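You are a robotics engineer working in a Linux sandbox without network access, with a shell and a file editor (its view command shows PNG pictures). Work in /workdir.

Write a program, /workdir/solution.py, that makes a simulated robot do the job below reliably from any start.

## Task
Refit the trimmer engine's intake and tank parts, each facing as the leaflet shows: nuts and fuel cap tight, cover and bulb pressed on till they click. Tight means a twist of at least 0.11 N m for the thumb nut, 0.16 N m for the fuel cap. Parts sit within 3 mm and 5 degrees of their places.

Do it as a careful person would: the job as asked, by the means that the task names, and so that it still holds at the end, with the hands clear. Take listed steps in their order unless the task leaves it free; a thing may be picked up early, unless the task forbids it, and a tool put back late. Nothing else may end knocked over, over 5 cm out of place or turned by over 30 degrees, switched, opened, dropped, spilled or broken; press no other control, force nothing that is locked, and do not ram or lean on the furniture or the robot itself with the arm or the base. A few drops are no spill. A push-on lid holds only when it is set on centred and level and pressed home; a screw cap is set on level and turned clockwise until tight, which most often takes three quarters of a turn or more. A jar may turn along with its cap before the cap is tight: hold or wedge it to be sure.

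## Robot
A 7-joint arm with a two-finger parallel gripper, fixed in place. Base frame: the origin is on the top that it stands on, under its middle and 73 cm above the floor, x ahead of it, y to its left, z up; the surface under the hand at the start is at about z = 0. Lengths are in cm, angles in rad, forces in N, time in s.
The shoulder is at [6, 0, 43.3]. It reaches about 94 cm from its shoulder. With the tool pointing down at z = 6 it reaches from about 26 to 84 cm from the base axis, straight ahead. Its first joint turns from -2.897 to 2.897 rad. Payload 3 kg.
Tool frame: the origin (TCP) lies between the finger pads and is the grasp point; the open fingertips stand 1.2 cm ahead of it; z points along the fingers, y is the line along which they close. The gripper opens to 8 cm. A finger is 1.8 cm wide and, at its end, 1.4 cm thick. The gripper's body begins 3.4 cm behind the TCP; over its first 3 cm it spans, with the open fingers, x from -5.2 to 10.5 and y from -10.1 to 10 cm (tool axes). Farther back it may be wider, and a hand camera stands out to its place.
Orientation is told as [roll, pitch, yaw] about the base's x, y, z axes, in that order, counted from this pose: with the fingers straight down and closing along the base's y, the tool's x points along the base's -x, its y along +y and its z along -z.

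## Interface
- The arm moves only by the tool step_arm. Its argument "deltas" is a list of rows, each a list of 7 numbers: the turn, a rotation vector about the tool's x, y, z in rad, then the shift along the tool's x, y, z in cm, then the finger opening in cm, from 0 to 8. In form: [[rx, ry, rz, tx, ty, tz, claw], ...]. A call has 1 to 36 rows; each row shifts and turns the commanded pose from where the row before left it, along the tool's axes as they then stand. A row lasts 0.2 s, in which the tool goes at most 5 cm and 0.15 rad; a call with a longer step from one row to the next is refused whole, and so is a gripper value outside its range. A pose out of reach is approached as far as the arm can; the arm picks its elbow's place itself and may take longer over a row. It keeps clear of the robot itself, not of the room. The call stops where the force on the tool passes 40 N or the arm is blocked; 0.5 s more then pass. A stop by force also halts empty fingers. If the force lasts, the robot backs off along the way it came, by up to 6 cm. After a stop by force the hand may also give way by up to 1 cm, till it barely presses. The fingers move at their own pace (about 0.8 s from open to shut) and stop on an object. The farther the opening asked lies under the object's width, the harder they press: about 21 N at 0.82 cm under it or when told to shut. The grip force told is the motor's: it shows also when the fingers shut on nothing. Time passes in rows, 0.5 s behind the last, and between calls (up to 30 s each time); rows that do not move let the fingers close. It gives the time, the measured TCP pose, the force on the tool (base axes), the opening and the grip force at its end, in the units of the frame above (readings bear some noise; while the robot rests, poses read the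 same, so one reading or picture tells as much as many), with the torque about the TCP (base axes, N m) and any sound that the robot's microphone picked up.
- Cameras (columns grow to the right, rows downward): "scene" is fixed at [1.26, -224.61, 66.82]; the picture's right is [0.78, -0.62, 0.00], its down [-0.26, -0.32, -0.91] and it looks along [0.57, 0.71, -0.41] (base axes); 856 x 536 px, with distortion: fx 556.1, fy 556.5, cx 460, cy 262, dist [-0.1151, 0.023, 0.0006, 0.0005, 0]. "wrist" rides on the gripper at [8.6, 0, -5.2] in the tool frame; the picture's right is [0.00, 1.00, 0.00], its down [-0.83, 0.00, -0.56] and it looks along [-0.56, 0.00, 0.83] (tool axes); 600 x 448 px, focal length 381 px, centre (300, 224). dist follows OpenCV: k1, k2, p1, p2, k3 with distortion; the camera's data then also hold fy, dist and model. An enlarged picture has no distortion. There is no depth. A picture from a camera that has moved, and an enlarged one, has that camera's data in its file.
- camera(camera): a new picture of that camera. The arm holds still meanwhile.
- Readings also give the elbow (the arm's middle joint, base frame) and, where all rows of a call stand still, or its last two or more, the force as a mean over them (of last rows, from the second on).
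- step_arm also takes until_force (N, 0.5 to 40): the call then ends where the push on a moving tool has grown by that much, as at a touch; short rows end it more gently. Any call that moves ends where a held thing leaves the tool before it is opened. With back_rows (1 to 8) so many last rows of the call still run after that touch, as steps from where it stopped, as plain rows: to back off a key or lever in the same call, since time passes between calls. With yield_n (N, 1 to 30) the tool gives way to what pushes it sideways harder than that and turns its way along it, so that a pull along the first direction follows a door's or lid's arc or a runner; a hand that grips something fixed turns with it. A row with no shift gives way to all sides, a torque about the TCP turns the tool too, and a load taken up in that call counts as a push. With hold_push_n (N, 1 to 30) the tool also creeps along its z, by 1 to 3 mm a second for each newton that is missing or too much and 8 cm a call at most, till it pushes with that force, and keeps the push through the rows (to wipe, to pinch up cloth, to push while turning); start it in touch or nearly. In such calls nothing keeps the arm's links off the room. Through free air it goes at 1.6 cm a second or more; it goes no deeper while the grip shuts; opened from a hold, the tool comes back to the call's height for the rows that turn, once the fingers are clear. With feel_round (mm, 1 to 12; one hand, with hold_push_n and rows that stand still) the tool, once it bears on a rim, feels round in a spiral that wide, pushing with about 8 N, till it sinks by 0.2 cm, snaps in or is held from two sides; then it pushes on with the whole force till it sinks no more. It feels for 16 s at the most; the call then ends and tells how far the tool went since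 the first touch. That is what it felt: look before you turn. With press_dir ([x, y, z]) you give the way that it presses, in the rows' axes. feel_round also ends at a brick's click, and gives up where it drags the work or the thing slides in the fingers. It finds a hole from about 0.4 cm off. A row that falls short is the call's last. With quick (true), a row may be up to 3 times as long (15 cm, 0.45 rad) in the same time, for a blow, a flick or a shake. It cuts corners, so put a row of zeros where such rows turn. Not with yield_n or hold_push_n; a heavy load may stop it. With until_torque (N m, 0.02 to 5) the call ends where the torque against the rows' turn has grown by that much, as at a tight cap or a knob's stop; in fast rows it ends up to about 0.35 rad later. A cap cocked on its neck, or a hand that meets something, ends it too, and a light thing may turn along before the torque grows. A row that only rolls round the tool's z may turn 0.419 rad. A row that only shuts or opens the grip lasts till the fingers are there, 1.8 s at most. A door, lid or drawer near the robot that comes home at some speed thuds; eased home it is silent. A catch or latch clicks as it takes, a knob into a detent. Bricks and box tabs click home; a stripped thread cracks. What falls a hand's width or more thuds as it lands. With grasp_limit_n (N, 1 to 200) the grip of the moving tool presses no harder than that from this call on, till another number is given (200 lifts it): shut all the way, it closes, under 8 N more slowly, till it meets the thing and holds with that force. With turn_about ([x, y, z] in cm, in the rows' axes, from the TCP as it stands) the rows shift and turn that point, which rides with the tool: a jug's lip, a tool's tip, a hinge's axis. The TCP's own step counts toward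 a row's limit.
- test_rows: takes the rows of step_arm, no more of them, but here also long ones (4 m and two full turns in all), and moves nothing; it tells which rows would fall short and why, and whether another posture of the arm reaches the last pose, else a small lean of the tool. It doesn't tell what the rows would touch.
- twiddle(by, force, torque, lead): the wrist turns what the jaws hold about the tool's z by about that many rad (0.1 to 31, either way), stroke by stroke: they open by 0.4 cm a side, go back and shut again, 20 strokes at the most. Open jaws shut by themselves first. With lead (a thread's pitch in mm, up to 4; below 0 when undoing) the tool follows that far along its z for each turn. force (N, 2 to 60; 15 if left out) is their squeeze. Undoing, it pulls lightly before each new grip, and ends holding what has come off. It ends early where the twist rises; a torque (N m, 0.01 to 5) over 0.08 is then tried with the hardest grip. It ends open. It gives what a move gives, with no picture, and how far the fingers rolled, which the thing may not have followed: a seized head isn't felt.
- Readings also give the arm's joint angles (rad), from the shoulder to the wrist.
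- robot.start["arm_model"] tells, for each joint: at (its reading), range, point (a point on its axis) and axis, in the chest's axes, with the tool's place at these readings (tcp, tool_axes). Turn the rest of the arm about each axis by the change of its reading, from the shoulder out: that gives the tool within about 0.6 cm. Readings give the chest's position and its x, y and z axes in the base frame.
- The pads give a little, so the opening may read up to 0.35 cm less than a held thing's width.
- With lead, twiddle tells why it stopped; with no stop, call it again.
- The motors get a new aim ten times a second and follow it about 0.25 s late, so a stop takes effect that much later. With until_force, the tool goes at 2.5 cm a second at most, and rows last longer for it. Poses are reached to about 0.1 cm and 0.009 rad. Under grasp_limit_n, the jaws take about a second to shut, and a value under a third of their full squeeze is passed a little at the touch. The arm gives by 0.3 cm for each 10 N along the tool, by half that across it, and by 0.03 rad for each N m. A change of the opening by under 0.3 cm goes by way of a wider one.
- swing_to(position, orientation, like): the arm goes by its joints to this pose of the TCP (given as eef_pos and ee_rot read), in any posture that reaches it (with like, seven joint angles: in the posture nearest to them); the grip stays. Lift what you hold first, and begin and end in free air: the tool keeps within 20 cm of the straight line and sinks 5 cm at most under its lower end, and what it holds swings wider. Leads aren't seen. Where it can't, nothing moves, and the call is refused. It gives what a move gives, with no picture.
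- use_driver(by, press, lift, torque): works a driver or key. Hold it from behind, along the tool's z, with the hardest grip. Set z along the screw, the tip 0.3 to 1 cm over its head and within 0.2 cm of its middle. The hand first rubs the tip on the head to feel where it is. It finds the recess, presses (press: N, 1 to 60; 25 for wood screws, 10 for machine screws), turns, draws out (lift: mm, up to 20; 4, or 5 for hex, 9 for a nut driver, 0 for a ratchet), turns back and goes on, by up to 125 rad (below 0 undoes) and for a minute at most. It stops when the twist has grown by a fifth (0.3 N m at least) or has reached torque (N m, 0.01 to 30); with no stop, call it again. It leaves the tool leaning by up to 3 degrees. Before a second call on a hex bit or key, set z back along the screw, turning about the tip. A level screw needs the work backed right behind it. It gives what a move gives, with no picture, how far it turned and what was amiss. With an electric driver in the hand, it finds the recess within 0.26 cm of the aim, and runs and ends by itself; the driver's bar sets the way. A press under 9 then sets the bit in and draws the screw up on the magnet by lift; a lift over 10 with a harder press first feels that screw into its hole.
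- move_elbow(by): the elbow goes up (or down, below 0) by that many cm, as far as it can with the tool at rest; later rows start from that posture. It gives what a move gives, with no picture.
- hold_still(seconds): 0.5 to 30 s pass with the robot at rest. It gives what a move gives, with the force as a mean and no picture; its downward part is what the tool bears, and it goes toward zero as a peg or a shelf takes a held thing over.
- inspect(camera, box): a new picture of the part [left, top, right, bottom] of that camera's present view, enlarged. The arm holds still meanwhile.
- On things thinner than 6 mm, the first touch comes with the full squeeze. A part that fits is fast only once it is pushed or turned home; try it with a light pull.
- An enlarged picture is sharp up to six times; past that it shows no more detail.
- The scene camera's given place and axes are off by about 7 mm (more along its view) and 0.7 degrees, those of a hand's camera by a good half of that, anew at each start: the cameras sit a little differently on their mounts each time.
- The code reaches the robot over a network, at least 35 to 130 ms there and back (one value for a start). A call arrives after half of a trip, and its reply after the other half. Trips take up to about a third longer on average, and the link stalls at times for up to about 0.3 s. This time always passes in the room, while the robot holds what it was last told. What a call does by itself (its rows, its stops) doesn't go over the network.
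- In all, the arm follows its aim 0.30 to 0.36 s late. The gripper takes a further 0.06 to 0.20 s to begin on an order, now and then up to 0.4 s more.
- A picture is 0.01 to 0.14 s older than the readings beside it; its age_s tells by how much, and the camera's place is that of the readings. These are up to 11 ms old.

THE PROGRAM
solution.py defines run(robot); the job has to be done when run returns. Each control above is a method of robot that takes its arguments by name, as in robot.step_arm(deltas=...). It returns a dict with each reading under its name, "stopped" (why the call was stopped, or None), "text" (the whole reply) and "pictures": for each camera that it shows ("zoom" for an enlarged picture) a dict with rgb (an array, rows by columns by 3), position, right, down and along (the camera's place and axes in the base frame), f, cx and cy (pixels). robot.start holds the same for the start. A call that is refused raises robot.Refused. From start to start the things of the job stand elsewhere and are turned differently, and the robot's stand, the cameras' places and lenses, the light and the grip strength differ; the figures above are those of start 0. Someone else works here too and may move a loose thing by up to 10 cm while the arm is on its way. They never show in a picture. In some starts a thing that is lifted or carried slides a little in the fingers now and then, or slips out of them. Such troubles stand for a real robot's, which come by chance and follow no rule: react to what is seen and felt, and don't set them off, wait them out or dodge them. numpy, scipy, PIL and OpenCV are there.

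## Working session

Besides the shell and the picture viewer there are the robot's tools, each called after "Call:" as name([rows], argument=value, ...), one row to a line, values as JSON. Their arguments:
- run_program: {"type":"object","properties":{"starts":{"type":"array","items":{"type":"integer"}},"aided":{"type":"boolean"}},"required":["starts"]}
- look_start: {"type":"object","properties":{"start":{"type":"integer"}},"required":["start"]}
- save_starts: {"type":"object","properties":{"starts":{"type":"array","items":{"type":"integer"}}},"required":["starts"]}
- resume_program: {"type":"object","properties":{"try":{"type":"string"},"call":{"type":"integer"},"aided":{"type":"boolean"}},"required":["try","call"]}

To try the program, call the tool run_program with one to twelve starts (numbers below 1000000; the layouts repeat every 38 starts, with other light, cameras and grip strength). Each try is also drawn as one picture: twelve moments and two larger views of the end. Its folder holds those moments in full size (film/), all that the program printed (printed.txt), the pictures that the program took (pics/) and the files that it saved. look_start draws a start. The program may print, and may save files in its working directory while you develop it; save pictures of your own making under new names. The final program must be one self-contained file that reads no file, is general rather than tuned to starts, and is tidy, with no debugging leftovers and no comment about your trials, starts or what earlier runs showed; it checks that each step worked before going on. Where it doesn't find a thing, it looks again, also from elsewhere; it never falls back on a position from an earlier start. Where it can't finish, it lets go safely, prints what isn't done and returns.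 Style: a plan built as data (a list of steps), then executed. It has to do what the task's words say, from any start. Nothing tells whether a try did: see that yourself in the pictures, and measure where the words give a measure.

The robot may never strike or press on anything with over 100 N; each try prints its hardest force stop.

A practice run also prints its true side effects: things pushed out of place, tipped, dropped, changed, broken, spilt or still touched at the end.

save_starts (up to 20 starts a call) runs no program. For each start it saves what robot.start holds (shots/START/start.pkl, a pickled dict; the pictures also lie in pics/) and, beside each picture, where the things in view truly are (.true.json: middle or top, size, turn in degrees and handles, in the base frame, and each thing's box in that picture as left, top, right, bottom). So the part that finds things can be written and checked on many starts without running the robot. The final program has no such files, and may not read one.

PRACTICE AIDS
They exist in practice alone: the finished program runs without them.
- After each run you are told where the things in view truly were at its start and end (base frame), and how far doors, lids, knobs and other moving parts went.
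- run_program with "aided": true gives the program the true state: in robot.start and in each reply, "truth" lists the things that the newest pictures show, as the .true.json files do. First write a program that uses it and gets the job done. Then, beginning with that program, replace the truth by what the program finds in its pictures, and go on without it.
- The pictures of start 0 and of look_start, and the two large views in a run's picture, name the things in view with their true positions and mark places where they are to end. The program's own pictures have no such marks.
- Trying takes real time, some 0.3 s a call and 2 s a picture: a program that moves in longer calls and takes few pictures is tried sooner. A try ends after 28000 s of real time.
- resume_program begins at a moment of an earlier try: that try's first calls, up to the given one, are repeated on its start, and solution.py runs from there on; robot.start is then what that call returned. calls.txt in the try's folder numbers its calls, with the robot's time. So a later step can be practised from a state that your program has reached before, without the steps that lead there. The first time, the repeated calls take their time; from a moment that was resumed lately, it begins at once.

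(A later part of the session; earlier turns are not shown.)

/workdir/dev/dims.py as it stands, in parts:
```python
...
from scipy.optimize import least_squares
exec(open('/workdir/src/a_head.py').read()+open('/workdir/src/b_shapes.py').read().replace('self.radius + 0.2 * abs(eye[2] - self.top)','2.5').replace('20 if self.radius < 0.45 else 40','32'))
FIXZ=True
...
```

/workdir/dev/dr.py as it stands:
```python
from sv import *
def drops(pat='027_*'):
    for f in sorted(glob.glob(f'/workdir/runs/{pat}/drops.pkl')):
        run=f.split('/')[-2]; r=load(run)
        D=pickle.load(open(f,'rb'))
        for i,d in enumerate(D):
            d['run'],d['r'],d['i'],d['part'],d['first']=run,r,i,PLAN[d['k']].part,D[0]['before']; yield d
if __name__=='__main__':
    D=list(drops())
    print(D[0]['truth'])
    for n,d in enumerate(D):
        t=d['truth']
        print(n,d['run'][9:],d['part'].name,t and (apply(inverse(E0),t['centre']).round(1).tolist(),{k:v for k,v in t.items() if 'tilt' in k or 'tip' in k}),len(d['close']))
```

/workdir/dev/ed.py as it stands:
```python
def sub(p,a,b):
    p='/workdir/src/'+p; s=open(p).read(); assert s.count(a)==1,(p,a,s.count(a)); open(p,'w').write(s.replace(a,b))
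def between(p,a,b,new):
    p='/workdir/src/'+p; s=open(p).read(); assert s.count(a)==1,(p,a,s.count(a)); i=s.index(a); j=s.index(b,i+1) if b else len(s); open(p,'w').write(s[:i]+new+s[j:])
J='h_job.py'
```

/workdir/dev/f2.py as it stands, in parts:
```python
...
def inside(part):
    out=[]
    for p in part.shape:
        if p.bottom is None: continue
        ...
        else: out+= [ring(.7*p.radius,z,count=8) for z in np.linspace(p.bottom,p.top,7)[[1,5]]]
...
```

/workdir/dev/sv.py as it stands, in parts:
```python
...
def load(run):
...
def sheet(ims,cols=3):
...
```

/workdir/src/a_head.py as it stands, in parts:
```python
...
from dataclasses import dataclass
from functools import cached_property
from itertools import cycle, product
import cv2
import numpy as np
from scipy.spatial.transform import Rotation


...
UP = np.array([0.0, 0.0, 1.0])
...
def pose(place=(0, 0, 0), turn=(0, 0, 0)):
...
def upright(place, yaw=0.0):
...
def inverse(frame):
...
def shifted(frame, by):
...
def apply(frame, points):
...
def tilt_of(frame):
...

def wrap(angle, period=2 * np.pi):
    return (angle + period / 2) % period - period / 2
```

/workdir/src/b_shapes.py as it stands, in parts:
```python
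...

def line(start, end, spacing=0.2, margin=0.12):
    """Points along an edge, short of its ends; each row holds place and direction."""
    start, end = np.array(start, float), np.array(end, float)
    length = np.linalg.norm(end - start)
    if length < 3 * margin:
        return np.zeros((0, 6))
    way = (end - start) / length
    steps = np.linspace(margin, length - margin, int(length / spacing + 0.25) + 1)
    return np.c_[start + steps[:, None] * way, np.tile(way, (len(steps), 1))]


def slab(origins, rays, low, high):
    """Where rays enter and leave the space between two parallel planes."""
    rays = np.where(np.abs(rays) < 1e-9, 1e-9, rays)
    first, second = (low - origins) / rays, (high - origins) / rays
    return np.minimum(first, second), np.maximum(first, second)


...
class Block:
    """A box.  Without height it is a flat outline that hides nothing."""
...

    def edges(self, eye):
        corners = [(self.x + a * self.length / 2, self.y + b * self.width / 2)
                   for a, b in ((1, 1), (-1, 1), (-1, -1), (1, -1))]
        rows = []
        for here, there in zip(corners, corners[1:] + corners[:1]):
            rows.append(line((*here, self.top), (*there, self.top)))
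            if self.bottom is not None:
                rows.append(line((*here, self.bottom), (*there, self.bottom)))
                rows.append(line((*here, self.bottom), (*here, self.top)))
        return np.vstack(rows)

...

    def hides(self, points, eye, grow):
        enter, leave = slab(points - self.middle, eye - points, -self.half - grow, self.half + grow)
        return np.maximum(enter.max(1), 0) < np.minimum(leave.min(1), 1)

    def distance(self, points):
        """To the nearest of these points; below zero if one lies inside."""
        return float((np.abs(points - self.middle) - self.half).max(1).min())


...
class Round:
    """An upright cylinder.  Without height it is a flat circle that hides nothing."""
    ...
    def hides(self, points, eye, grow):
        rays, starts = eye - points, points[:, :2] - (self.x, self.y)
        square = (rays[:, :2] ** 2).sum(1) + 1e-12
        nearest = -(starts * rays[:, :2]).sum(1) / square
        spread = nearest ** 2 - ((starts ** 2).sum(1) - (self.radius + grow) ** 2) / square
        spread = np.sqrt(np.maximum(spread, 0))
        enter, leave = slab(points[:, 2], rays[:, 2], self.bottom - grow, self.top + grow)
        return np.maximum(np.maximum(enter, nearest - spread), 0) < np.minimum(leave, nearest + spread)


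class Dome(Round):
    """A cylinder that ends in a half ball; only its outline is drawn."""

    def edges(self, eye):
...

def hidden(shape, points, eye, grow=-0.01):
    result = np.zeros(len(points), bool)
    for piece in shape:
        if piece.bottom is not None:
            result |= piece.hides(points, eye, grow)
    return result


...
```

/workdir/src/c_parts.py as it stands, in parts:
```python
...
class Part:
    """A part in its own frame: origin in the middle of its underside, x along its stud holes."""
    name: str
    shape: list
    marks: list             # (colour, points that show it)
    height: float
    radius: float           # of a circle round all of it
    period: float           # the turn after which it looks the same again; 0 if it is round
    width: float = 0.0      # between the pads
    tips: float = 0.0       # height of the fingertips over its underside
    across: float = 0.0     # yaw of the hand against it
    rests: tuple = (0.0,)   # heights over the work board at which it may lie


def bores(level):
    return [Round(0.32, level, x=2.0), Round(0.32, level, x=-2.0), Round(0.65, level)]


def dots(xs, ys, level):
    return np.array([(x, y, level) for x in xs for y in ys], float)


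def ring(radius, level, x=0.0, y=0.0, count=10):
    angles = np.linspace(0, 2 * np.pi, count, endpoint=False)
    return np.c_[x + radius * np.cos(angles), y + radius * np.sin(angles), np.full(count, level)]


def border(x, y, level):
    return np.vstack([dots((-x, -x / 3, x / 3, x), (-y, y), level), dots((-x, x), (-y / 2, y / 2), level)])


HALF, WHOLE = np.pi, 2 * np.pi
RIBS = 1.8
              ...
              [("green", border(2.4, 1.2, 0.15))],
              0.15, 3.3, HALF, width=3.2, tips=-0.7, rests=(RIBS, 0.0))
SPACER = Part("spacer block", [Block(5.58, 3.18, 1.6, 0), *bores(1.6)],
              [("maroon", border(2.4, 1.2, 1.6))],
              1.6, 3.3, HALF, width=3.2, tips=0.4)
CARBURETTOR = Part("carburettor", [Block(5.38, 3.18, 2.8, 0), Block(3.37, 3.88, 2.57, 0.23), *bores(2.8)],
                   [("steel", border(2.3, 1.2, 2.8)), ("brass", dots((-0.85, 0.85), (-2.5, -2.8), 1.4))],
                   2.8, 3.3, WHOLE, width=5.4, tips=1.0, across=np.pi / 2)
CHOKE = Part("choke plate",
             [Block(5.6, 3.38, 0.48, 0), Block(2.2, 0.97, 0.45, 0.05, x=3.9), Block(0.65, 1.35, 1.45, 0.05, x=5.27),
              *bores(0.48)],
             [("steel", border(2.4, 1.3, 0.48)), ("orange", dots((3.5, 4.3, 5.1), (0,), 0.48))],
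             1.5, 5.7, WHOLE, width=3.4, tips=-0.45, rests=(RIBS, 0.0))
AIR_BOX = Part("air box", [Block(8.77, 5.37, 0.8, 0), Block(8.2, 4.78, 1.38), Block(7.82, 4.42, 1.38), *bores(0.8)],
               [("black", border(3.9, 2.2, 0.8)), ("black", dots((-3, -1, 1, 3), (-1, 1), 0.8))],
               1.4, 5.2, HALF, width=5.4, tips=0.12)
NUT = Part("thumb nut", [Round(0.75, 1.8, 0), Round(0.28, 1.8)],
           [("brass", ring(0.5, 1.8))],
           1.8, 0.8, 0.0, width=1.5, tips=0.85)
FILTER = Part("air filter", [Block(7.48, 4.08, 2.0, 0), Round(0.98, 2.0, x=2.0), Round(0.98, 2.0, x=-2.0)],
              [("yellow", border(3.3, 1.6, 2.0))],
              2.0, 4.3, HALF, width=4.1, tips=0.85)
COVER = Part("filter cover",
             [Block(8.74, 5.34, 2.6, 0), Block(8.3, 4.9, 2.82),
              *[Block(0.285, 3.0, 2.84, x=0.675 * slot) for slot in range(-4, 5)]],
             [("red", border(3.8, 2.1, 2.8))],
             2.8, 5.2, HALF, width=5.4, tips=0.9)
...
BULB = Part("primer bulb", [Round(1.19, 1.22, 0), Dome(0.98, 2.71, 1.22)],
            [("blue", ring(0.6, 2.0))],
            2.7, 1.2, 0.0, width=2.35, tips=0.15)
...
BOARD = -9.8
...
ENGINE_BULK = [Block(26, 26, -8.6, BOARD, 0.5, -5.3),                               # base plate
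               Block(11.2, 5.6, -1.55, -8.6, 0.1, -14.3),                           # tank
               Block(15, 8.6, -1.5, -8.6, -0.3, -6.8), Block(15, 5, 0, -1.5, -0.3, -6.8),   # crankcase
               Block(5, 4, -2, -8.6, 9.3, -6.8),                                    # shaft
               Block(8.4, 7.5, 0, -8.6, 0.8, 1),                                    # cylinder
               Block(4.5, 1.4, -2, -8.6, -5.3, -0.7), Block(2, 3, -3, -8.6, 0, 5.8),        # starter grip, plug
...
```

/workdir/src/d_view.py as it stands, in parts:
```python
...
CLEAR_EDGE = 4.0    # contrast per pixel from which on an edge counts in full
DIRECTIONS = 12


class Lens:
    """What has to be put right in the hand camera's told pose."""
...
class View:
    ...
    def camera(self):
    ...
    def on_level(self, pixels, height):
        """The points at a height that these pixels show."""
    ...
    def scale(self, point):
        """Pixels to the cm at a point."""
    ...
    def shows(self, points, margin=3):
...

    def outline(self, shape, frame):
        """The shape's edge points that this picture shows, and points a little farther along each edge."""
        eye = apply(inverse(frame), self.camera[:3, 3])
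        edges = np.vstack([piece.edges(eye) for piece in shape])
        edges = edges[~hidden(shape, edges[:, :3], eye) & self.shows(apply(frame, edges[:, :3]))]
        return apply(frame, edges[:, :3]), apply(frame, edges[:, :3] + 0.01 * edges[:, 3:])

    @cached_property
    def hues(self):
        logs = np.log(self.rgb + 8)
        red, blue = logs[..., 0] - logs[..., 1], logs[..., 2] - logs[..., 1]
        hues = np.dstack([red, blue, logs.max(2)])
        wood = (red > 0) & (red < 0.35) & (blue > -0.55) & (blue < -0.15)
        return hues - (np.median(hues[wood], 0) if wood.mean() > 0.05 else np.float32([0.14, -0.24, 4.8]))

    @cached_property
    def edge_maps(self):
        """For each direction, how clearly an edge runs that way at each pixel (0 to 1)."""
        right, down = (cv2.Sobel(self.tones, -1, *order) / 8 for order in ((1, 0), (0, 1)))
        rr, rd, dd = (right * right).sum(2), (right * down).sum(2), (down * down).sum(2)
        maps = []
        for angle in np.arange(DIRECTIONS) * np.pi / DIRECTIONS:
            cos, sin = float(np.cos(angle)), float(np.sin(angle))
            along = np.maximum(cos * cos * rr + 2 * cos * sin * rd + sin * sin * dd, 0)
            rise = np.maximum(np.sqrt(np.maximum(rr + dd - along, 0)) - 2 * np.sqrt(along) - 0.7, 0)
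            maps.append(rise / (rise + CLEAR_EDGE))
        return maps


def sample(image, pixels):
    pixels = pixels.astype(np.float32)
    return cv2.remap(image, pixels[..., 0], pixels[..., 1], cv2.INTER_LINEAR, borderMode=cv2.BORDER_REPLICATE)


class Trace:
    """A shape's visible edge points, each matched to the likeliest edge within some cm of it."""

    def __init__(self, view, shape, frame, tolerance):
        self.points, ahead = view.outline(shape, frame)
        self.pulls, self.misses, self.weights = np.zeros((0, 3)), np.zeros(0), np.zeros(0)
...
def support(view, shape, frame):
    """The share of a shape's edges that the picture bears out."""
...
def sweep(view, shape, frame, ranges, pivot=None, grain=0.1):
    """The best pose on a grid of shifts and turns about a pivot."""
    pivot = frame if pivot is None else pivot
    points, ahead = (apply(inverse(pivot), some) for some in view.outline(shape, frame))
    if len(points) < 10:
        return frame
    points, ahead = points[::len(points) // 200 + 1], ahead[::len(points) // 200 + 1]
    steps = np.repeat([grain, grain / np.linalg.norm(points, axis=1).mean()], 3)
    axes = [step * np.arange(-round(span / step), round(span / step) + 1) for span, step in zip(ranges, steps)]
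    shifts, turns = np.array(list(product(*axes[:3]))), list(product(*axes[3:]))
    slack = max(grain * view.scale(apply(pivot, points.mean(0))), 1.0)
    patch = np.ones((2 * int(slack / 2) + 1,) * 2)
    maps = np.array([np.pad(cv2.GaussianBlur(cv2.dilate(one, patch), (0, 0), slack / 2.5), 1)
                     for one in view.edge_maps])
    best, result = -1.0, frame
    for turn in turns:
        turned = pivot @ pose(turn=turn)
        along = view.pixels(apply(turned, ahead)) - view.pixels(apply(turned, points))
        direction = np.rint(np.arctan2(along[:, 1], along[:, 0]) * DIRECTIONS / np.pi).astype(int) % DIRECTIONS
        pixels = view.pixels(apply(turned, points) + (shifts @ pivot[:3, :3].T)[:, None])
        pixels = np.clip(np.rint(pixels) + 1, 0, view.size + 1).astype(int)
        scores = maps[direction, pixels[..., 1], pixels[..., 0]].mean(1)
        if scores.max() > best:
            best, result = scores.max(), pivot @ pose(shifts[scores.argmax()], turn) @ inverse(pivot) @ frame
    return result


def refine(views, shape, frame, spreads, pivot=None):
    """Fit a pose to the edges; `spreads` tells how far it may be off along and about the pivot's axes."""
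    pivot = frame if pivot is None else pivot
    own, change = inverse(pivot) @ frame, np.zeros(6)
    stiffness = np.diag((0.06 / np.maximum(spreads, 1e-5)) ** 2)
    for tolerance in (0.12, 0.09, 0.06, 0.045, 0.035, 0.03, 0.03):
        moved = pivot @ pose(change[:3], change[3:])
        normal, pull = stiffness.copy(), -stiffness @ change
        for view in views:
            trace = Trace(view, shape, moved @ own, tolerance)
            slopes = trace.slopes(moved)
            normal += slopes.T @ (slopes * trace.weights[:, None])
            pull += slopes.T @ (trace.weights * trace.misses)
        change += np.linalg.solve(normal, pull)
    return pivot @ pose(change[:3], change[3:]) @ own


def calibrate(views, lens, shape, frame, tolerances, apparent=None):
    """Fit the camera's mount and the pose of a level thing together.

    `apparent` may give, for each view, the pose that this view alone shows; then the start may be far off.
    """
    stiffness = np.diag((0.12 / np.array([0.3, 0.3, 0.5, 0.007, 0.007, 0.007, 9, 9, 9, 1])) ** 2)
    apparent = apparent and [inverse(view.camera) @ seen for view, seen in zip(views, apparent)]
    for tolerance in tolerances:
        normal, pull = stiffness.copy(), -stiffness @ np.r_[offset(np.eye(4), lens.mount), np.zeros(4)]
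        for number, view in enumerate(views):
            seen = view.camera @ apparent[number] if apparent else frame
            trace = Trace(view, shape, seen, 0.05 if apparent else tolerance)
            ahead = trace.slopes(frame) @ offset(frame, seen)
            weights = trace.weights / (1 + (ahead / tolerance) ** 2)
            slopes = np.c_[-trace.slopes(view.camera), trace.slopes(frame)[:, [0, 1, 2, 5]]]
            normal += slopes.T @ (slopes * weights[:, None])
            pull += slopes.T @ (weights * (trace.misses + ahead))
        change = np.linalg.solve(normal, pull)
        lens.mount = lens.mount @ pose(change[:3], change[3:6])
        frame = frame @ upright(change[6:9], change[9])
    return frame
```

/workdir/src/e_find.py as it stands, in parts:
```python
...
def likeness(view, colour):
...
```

View /workdir/pics/m.png

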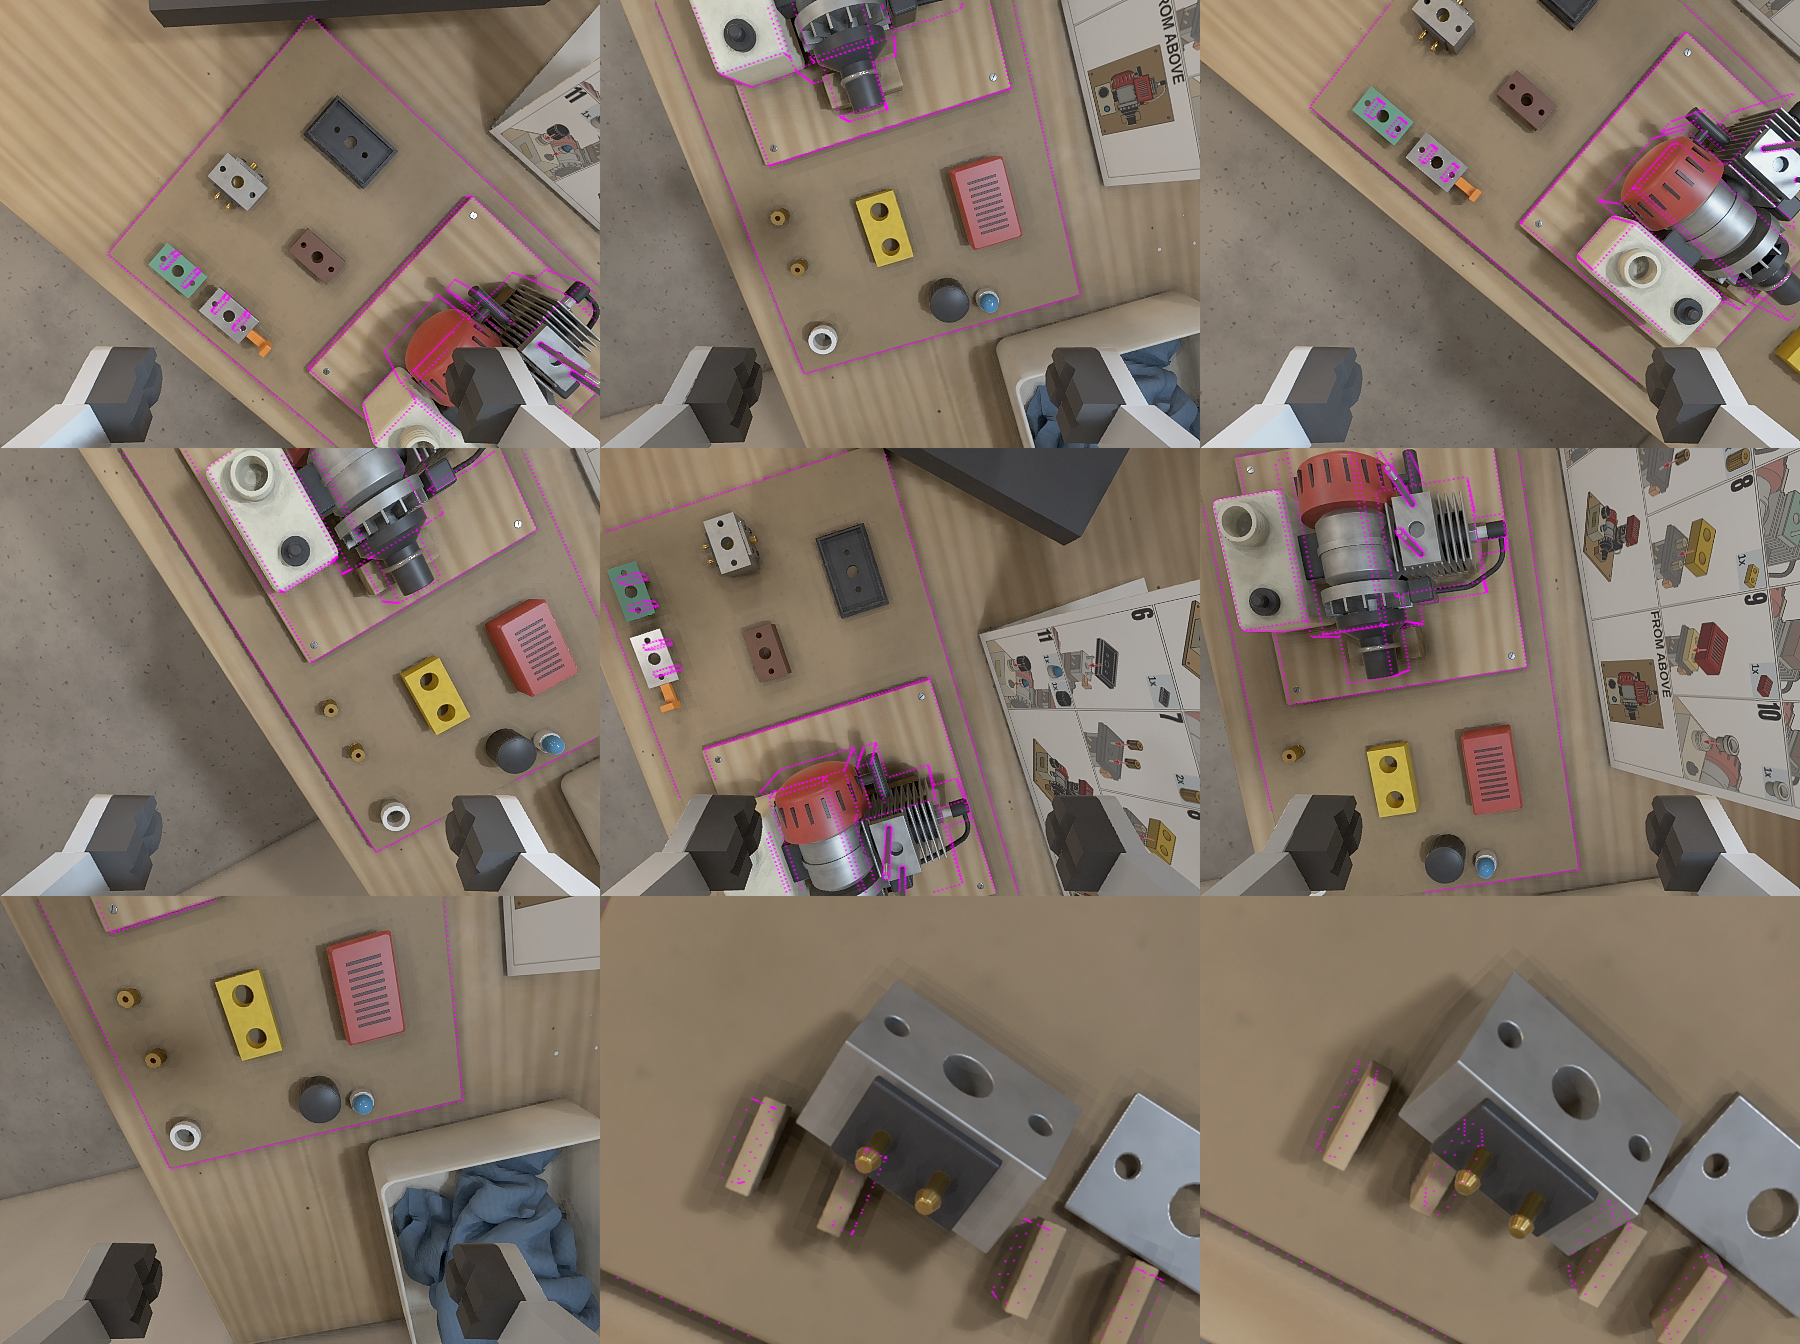

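```bash
cd /workdir && cp -r src dev/src_v1 && cd dev && cat > e1.py <<'E'
from ed import *
B,C,D,F='b_shapes.py','c_parts.py','d_view.py','e_find.py'
sub('a_head.py','from functools import cached_property','from functools import cached_property, lru_cache')
sub('a_head.py','import numpy as np\n','import numpy as np\nfrom numpy.lib.stride_tricks import sliding_window_view\n')
between(B,'''    def edges(self, eye):
        corners = [(self.x + a''','''    def hides(self, points, eye, grow):
        enter, leave = slab(points - self.middle''','''    @cached_property
    def corner_pairs(self):
        corners = [(self.x + a * self.length / 2, self.y + b * self.width / 2)
                   for a, b in ((1, 1), (-1, 1), (-1, -1), (1, -1))]
        pairs = []
        for here, there in zip(corners, corners[1:] + corners[:1]):
            pairs.append(((*here, self.top), (*there, self.top)))
            if self.bottom is not None:
                pairs += [((*here, self.bottom), (*there, self.bottom)), ((*here, self.bottom), (*here, self.top))]
        return np.array(pairs)

    @cached_property
    def lines(self):
        return np.vstack([line(start, end) for start, end in self.corner_pairs])

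    @cached_property
    def wire(self):
        return np.vstack([np.linspace(start, end, int(np.linalg.norm(end - start) / MESH) + 2)
                          for start, end in self.corner_pairs])

    @cached_property
    def middle(self):
        return np.array([self.x, self.y, (self.top + self.bottom) / 2])

    @cached_property
    def half(self):
        return np.array([self.length, self.width, self.top - self.bottom]) / 2

    def edges(self, eye):
        return self.lines

''')
sub(B,'''        """To the nearest of these points; below zero if one lies inside."""
        return float((np.abs(points - self.middle) - self.half).max(1).min())
''','''        return np.maximum.reduce([np.abs(points[:, n] - self.middle[n]) - self.half[n] for n in range(3)])
''')
sub(B,'''    def edges(self, eye):
        angles = np.linspace(0, 2 * np.pi, 20 if''','''    @cached_property
    def wire(self):
        levels = np.linspace(self.bottom, self.top, int((self.top - self.bottom) / max(MESH, self.radius / 2)) + 2)
        return np.vstack([ring(self.radius, level, self.x, self.y, 24) for level in levels])

    def edges(self, eye):
        angles = np.linspace(0, 2 * np.pi, 20 if''')
sub(B,'''np.minimum(leave, nearest + spread)
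''','''np.minimum(leave, nearest + spread)

    def distance(self, points):
        return np.maximum.reduce([np.hypot(points[:, 0] - self.x, points[:, 1] - self.y) - self.radius,
                                  points[:, 2] - self.top, self.bottom - points[:, 2]])
''')
sub(B,'''def line(start''','''MESH = 0.4      # between the points that stand for a solid when room is measured


def line(start''')
sub(B,'''def slab(''','''def ring(radius, level, x=0.0, y=0.0, count=10):
    angles = np.linspace(0, 2 * np.pi, count, endpoint=False)
    return np.c_[x + radius * np.cos(angles), y + radius * np.sin(angles), np.full(count, level)]


def slab(''')
between(C,'def ring(','def border(','')
between(B,'def hidden(',None,'''def solids(shape):
    return [piece for piece in shape if piece.bottom is not None]


def hidden(shape, points, eye, grow=-0.01):
    result = np.zeros(len(points), bool)
    for piece in solids(shape):
        result |= piece.hides(points, eye, grow)
    return result


def distances(shape, frame, points):
    """From a shape to each point; below zero inside it."""
    local = apply(inverse(frame), points)
    return np.minimum.reduce([piece.distance(local) for piece in solids(shape)])


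def wire(shape, frame=np.eye(4)):
    """Points along the edges of a shape's solids, corners included."""
    return apply(frame, np.vstack([piece.wire for piece in solids(shape)]))


def skeleton(shape, frame):
    """Points spread over all that is drawn of a shape."""
    return apply(frame, np.vstack([piece.edges(100 * UP)[::3, :3] for piece in shape]))


''')
sub(C,'''at which it may lie

''','''at which it may lie
    two_sided: bool = False  # it is the same again when turned over about its y

    @cached_property
    def middle(self):
        points = wire(self.shape)
        return (points.min(0) + points.max(0)) / 2

    @cached_property
    def core(self):
        """Some points well inside it."""
        points = np.vstack([0.7 * piece.wire + 0.3 * piece.wire.mean(0) for piece in solids(self.shape)[:2]])
        return points[np.linspace(0, len(points) - 1, 37).astype(int)]

''')
sub(C,'''def bores(level):
    return [Round(0.32, level, x=2.0), Round(0.32, level, x=-2.0), Round(0.65, level)]
''','''def bores(top, holes=((0.32, 2.0), (0.32, -2.0), (0.65, 0.0))):
    return [Round(radius, level, x=x) for radius, x in holes for level in (top, 0)]
''')
sub(C,'HALF, width=3.2, tips=-0.7, rests=(RIBS, 0.0))','HALF, width=3.2, tips=-0.7, rests=(RIBS, 0.0), two_sided=True)')
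sub(C,'width=3.2, tips=0.4)','width=3.2, tips=0.4, two_sided=True)')
sub(C,'across=np.pi / 2)','across=np.pi / 2, two_sided=True)')
sub(C,'width=4.1, tips=0.85)','width=4.1, tips=0.85, two_sided=True)')
sub(C,'Round(0.98, 2.0, x=2.0), Round(0.98, 2.0, x=-2.0)]','*bores(2.0, ((0.98, 2.0), (0.98, -2.0)))]')
sub(C,'''"carburettor", [Block(5.38, 3.18, 2.8, 0), Block(3.37, 3.88, 2.57, 0.23), *bores(2.8)],''','''"carburettor",
                   [Block(5.38, 3.18, 2.8, 0), Block(3.37, 3.88, 2.57, 0.23), Block(0.6, 0.65, 1.7, 1.1, y=2.27),
                    *[Block(0.38, 1.25, 1.59, 1.21, x, -2.57) for x in (-0.8, 0.8)], *bores(2.8)],''')
sub(C,'[Round(0.75, 1.8, 0), Round(0.28, 1.8)]','[Round(0.75, 1.8, 0), *bores(1.8, ((0.28, 0.0),))]')
sub(C,'Block(8.3, 4.9, 2.82),','Block(8.3, 4.9, 2.82), Block(8.3, 4.9, 0),')
sub(D,'''def refine(views, shape, frame, spreads, pivot=None):''','''def refine(views, shape, frame, spreads, pivot=None, tolerances=NEAR):''')
sub(D,'for tolerance in (0.12, 0.09, 0.06, 0.045, 0.035, 0.03, 0.03):','for tolerance in tolerances:')
sub(D,'DIRECTIONS = 12\n','''DIRECTIONS = 12
NEAR = (0.12, 0.09, 0.06, 0.045, 0.035, 0.03, 0.03)     # how far off edges are sought, round by round of a fit
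FAR = (0.3, 0.3, 0.2, 0.2, *NEAR)
''')
sub(D,'''        along = view.pixels(apply(turned, ahead)) - view.pixels(apply(turned, points))
        direction = np.rint(np.arctan2(along[:, 1], along[:, 0]) * DIRECTIONS / np.pi).astype(int) % DIRECTIONS
''','''        direction = view.directions(apply(turned, points), apply(turned, ahead))
''')
sub(D,'''    @cached_property
    def hues''','''    def directions(self, points, ahead):
        """Which of the edge maps belongs to each piece of an outline."""
        along = self.pixels(ahead) - self.pixels(points)
        return np.rint(np.arctan2(along[:, 1], along[:, 0]) * DIRECTIONS / np.pi).astype(int) % DIRECTIONS

    @cached_property
    def hues''')
open('/workdir/src/e_stray.py','w').write('''# ---------------------------------------------------------------- finding a part that may lie anyhow

def coloured(view, part):
    return np.max([likeness(view, colour) for colour, _ in part.marks], 0)


def changes(view, before, height):
    """How clearly each pixel differs from an earlier picture from about the same place (0 to 1)."""
    pixels = np.indices(view.size, np.float32).T
    old = sample(before.tones, before.pixels(view.on_level(pixels.reshape(-1, 2), height)).reshape(pixels.shape))
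    old *= np.median(view.tones / old, (0, 1))
    patch = np.ones((3, 3))
    gaps = np.maximum(view.tones - cv2.dilate(old, patch), cv2.erode(old, patch) - view.tones)
    return np.clip((np.linalg.norm(np.maximum(gaps, 0), axis=2) - 4) / 12, 0, 1)


def arrivals(pairs, part, engine, twins, count=4):
    """Places where something of a part's colour has turned up, by pairs of new and earlier pictures."""
    steps = np.arange(-50, 50, 0.5), np.arange(-32, 24, 0.5), np.arange(BOARD - 1, 10, 0.8)
    local = np.stack(np.meshgrid(*steps), -1).reshape(-1, 3)
    grid = apply(engine, local)
    votes, voters = np.zeros(len(grid)), np.ones(len(grid))
    for view, before in pairs:
        signs = changes(view, before, engine[2, 3] + BOARD + 2) * (0.15 + 0.85 * coloured(view, part))
        signs = cv2.GaussianBlur(signs, (0, 0), 0.5 * min(part.radius, 4) * view.scale(engine[:3, 3] + BOARD * UP))
        seen = np.flatnonzero(view.shows(grid))
        seen = seen[~hidden(ENGINE_BULK, local[seen], apply(inverse(engine), view.camera[:3, 3]), -0.5)]
        columns, rows = np.rint(view.pixels(grid[seen])).astype(int).T
        votes[seen] += signs[rows, columns]
        voters[seen] += 1
    scores, places = votes / voters, []
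    for shape, frame in twins:
        scores[distances(shape, frame, grid) < 1.5] *= 0.5
    for _ in range(count):
        places.append(grid[scores.argmax()])
        scores[np.linalg.norm((grid - places[-1]) * (1, 1, 0.4), axis=1) < 0.5 * part.radius + 2] = 0
    return places


def attitudes(part, step=0.28):
    """Turns spread evenly over all the ways in which a part can lie."""
    count = int(4 * np.pi / step ** 2)
    for number in range(count // 2 if part.two_sided else count):
        for spin in np.arange(0, part.period or step, step):
            tilt = np.arccos(1 - 2 * number / (count - 1))
            yield upright((0, 0, 0), 2.4 * number) @ pose(turn=(0, tilt, 0)) @ upright((0, 0, 0), spin)


class Chart:
    """A picture's edges and colours at a coarse grain, to score a pose under many shifts at once."""

    def __init__(self, view, part, centre, shifts, grain):
        self.view, self.part, self.step = view, part, grain * view.scale(centre)
        self.cells = np.rint((view.pixels(centre + shifts) - view.pixels(centre)) / self.step).astype(int)
        self.reach = np.abs(self.cells).max()
        edges = np.array([cv2.dilate(one, np.ones((2 * int(self.step / 2) + 1,) * 2)) for one in view.edge_maps])
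        edges = np.maximum(edges, 0.8 * np.maximum(np.roll(edges, 1, 0), np.roll(edges, -1, 0)))
        maps = [cv2.resize(cv2.GaussianBlur(one, (0, 0), 0.6 * self.step), None, fx=1 / self.step, fy=1 / self.step)
                for one in [*edges, coloured(view, part)]]
        side = 2 * self.reach + 1
        self.windows = sliding_window_view(np.pad(maps, ((0, 0), (side, side), (side, side))), (side, side), (1, 2))

    def mean(self, layers, points):
        corners = np.rint((self.view.pixels(points) + 0.5) / self.step - 0.5).astype(int) + self.reach + 1
        columns, rows = np.clip(corners, 0, np.array(self.windows.shape[2:0:-1]) - 1).T
        return self.windows[layers, rows, columns].sum(0) / max(len(points), 20)

    def scores(self, frame):
        points, ahead = (some[::len(some) // 80 + 1] for some in self.view.outline(self.part.shape, frame))
        scores = self.mean(self.view.directions(points, ahead), points)
        scores *= 0.2 + self.mean(DIRECTIONS, apply(frame, self.part.core))
        return scores[self.cells[:, 1] + self.reach, self.cells[:, 0] + self.reach]


def credit(views, part, frame):
    """How well the pictures bear out a part's edges and its colour."""
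    edges = np.mean([support(view, part.shape, frame) for view in views])
    colour = np.mean([sample(coloured(view, part), view.pixels(apply(frame, part.core))[None]) for view in views])
    return edges * min(0.4 + 2 * colour, 0.95 + 0.1 * colour)


def fit_anyhow(views, part, centre, twins):
    """The best pose of a part that lies near a point, with its credit; `twins` are known things that look like it."""
    grain, reach = (0.25, 2.2 + 0.15 * part.radius) if part.period else (0.15, 2.2)
    shifts = np.array(list(product(np.arange(-reach, reach, grain), repeat=3)))
    shifts = shifts[np.linalg.norm(shifts, axis=1) < reach]
    charts, rough = [Chart(view, part, centre, shifts, grain) for view in views], []
    for turn in attitudes(part):
        frame = pose(centre) @ turn @ pose(-part.middle)
        scores = sum(chart.scores(frame) for chart in charts)
        rough.append((scores.max(), shifted(frame, shifts[scores.argmax()])))

    def polished(frame):
        frame = refine(views, part.shape, frame, (1, 1, 1, 0.3, 0.3, 0.3), frame @ pose(part.middle), FAR)
        taken = any(np.median(distances(*twin, apply(frame, part.core))) < 0 for twin in twins)
        return 0.0 if taken else credit(views, part, frame), frame

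    best = max((polished(frame) for _, frame in sorted(rough, key=first_of)[-24:]), key=first_of)
    body = pose(part.shape[0].wire.mean(0))
    flips = [best[1] @ body @ pose(turn=HALF * axis) @ inverse(body) for axis in np.eye(3)]
    score, frame = max([best, *map(polished, flips)], key=first_of)
    if part.two_sided and frame[2, 2] < 0:
        frame = frame @ pose(part.height * UP, (0, HALF, 0))
    return score, frame


''')
sub('a_head.py','''def wrap(''','''def first_of(pair):
    return pair[0]


def wrap(''')
sub(C,'''[("blue", ring(0.6, 2.0))],''','''[("blue", ring(0.6, 2.0))],''')
E
python3 e1.py && cat > f3.py <<'E'
from dr import *
cv2.setNumThreads(1)
D=list(drops())
for n,d in list(enumerate(D))[int(sys.argv[1])::2]:
    if not d['close']: continue
    r=d['r']; t=time.time(); part=d['part']; T=d['truth']
    pairs=[(r.view(a),r.view(b)) for a,b in zip(d['after'],d['before']) if a and b]
    P=arrivals(pairs,part,r.engine,[]); k=np.argmin([np.linalg.norm(p-T['centre']) for p in P])
    s,f=fit_anyhow([r.view(k) for k in d['close']],part,P[k],[])
    print(n,part.name[-8:],k,np.linalg.norm(P[k]-T['centre']).round(1),round(s,2),'err',np.linalg.norm(apply(f,part.middle)-T['centre']).round(1),'tilt',round(np.degrees(tilt_of(f))),T['tilt'],f'{time.time()-t:.0f}s',flush=True)
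    pickle.dump(f,open(f'fits/f{n}.pkl','wb'))
E
cat > par.sh <<'E'
#!/bin/bash
export OMP_NUM_THREADS=1 OPENBLAS_NUM_THREADS=1
f=$1; shift; python3 $f 0 "$@" > /tmp/a 2>&1 & python3 $f 1 "$@" > /tmp/b 2>&1; wait; sort -n -s /tmp/a /tmp/b
E
chmod +x par.sh; ./par.sh f3.py | paste - - | column -t -s$'\t'
```

```text
bash: column: command not found
```

```bash
sort -n -s /tmp/a /tmp/b | paste - -
```

```text
0 mer bulb 0 0.7 0.51 err 0.1 tilt 130 128 9s	1 e gasket 0 0.2 0.81 err 0.1 tilt 16 16 15s
2 strainer 0 1.8 0.76 err 0.0 tilt 2 0 11s	3 humb nut 0 0.5 0.68 err 0.0 tilt 49 48 10s
4 r filter 0 2.0 0.76 err 0.0 tilt 0 0 14s	5 burettor 0 0.9 0.7 err 0.0 tilt 0 0 31s
6 air box 0 1.4 0.77 err 0.3 tilt 162 162 25s	7 humb nut 2 25.3 0.0 err 27.0 tilt 135 0 7s
8 ke plate 0 2.3 0.66 err 0.1 tilt 24 24 33s	9 r filter 0 1.0 0.87 err 0.1 tilt 0 0 13s
10 ke plate 0 1.0 0.71 err 0.1 tilt 1 0 31s	12 humb nut 0 0.2 0.77 err 0.0 tilt 1 0 9s
13 strainer 0 0.9 0.72 err 0.1 tilt 179 180 10s	14 humb nut 0 0.5 0.75 err 0.0 tilt 1 180 9s
15 e gasket 0 0.3 0.7 err 0.1 tilt 0 0 15s	16 er block 0 0.3 0.81 err 0.0 tilt 0 0 15s
17 burettor 0 1.0 0.68 err 0.0 tilt 52 129 27s	18 burettor 0 1.2 0.72 err 0.1 tilt 23 157 21s
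20 air box 0 0.9 0.77 err 0.2 tilt 169 11 16s	21 e gasket 0 0.5 0.88 err 0.1 tilt 0 0 15s
22 er block 0 1.3 0.81 err 0.1 tilt 20 20 15s	23 r filter 0 0.2 0.85 err 0.1 tilt 0 0 15s
24 er cover 0 2.6 0.8 err 0.1 tilt 0 0 19s	25 burettor 1 1.6 0.75 err 0.1 tilt 0 180 12s
26 er block 0 0.4 0.81 err 0.0 tilt 1 0 14s	27 humb nut 0 1.0 0.73 err 0.1 tilt 2 0 9s
28 humb nut 0 0.6 0.65 err 0.0 tilt 91 90 8s	29 er cover 0 2.9 0.77 err 0.1 tilt 0 0 20s
30 strainer 0 0.8 0.78 err 0.1 tilt 1 0 10s	31 mer bulb 0 1.2 0.74 err 0.0 tilt 1 0 10s
32 air box 0 1.0 0.72 err 0.3 tilt 180 180 22s	33 r filter 0 1.2 0.84 err 0.1 tilt 13 167 13s
34 air box 0 0.6 0.77 err 0.3 tilt 163 163 24s	35 fuel cap 0 1.5 0.74 err 0.2 tilt 179 0 8s
36 ke plate 0 1.8 0.66 err 0.0 tilt 169 170 29s	37 mer bulb 0 0.6 0.67 err 0.1 tilt 103 104 7s
38 burettor 0 1.0 0.77 err 0.1 tilt 25 155 18s	39 e gasket 0 0.9 0.87 err 0.1 tilt 0 0 13s
40 er cover 0 2.0 0.75 err 0.1 tilt 17 17 20s	41 strainer 0 1.1 0.58 err 0.1 tilt 78 77 12s
42 mer bulb 0 0.7 0.75 err 0.1 tilt 0 0 11s	43 ke plate 0 1.7 0.71 err 0.1 tilt 178 178 21s
44 burettor 0 0.8 0.64 err 0.1 tilt 0 0 29s	45 r filter 0 1.2 0.78 err 0.1 tilt 0 180 16s
46 e gasket 0 0.7 0.84 err 0.1 tilt 0 0 14s	47 er cover 0 1.0 0.67 err 0.2 tilt 19 19 20s
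48 air box 0 1.0 0.68 err 0.3 tilt 17 17 11s	49 humb nut 0 0.9 0.78 err 0.1 tilt 179 0 10s
```

```bash
cd /workdir/dev && cp /tmp/f7.pkl fits/ && cat > f4.py <<'E'
from dr import *
D=list(drops())
def ev(views,shape,f): return np.mean([(Trace(v,shape,f,0.05).weights-.45).sum() for v in views])
MOD={'a':[Round(0.75,1.8,0),Round(0.76,0.28),*bores(1.8,((.28,0),))],
 'b':[Round(0.76,1.8,0.36),Round(0.79,0.25,0),*bores(1.8,((.28,0),))],
 'c':[Round(0.75,1.8,0.3),Round(0.8,0.25,0.03),Round(.74,0),*bores(1.8,((.28,0),))]}
ims=[]
for n,d in enumerate(D):
    part=d['part']
    if part not in (NUT,AIR_BOX,CHOKE,COVER) or not d['close']: continue
    f=pickle.load(open(f'fits/f{n}.pkl','rb')); views=[d['r'].view(k) for k in d['close']]
    body=pose(part.shape[0].wire.mean(0)); flip=body@pose(turn=(np.pi,0,0))@inverse(body)
    if abs(np.degrees(tilt_of(f))-d['truth']['tilt'])>30: f=f@flip
    out=[]
    for name,shape in (MOD if part is NUT else {'':part.shape}).items():
        out.append(name+' '+' '.join(f"{ev(views,shape,refine(views,shape,g,(1,1,1,.3,.3,.3),g@body,FAR)):.1f}" for g in (f,f@flip)))
    print(n,part.name,d['truth']['tilt'],' | '.join(out))
    if part is NUT:
        row=[]
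        for v in views[:4]:
            e=apply(inverse(f),v.camera[:3,3]); a=np.arctan2(e[1],e[0])+np.linspace(-1,1,100); z=np.linspace(2,-.2,150)
            g=np.stack(np.broadcast_arrays(.77*np.cos(a)[None],.77*np.sin(a)[None],z[:,None]),-1)
            row.append((255*(sample(v.rgb,v.pixels(apply(f,g)))/255)**.6).astype(np.uint8))
        im=np.hstack(row+[0*row[0][:,:10]]); cv2.putText(im,str(n),(4,16),0,.5,(0,0,255)); ims.append(im)
sheet(ims,3)
E
python3 f4.py
```

```text
3 thumb nut 48 a 23.5 17.9 | b 26.6 5.5 | c 32.6 14.5
6 air box 162  94.2 -8.9
7 thumb nut 0 a 36.9 31.8 | b 36.0 6.2 | c 42.0 26.1
8 choke plate 24  67.0 52.4
10 choke plate 0  76.4 50.8
12 thumb nut 0 a 33.6 30.3 | b 34.9 4.5 | c 38.4 22.0
14 thumb nut 180 a 30.7 29.8 | b 14.5 22.8 | c 39.2 28.3
20 air box 11  153.1 89.3
24 filter cover 0  216.5 19.3
27 thumb nut 0 a 27.1 26.6 | b 26.8 2.6 | c 28.1 15.4
28 thumb nut 90 a 21.2 12.3 | b 19.1 -18.0 | c 34.3 5.8
29 filter cover 0  196.4 8.3
32 air box 180  68.1 -35.7
34 air box 163  96.1 -1.6
36 choke plate 170  69.5 50.8
40 filter cover 17  197.3 5.4
43 choke plate 178  71.2 58.2
47 filter cover 19  139.2 -24.2
48 air box 17  115.3 61.4
49 thumb nut 0 a 30.7 29.1 | b 35.9 6.4 | c 37.8 26.1
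```

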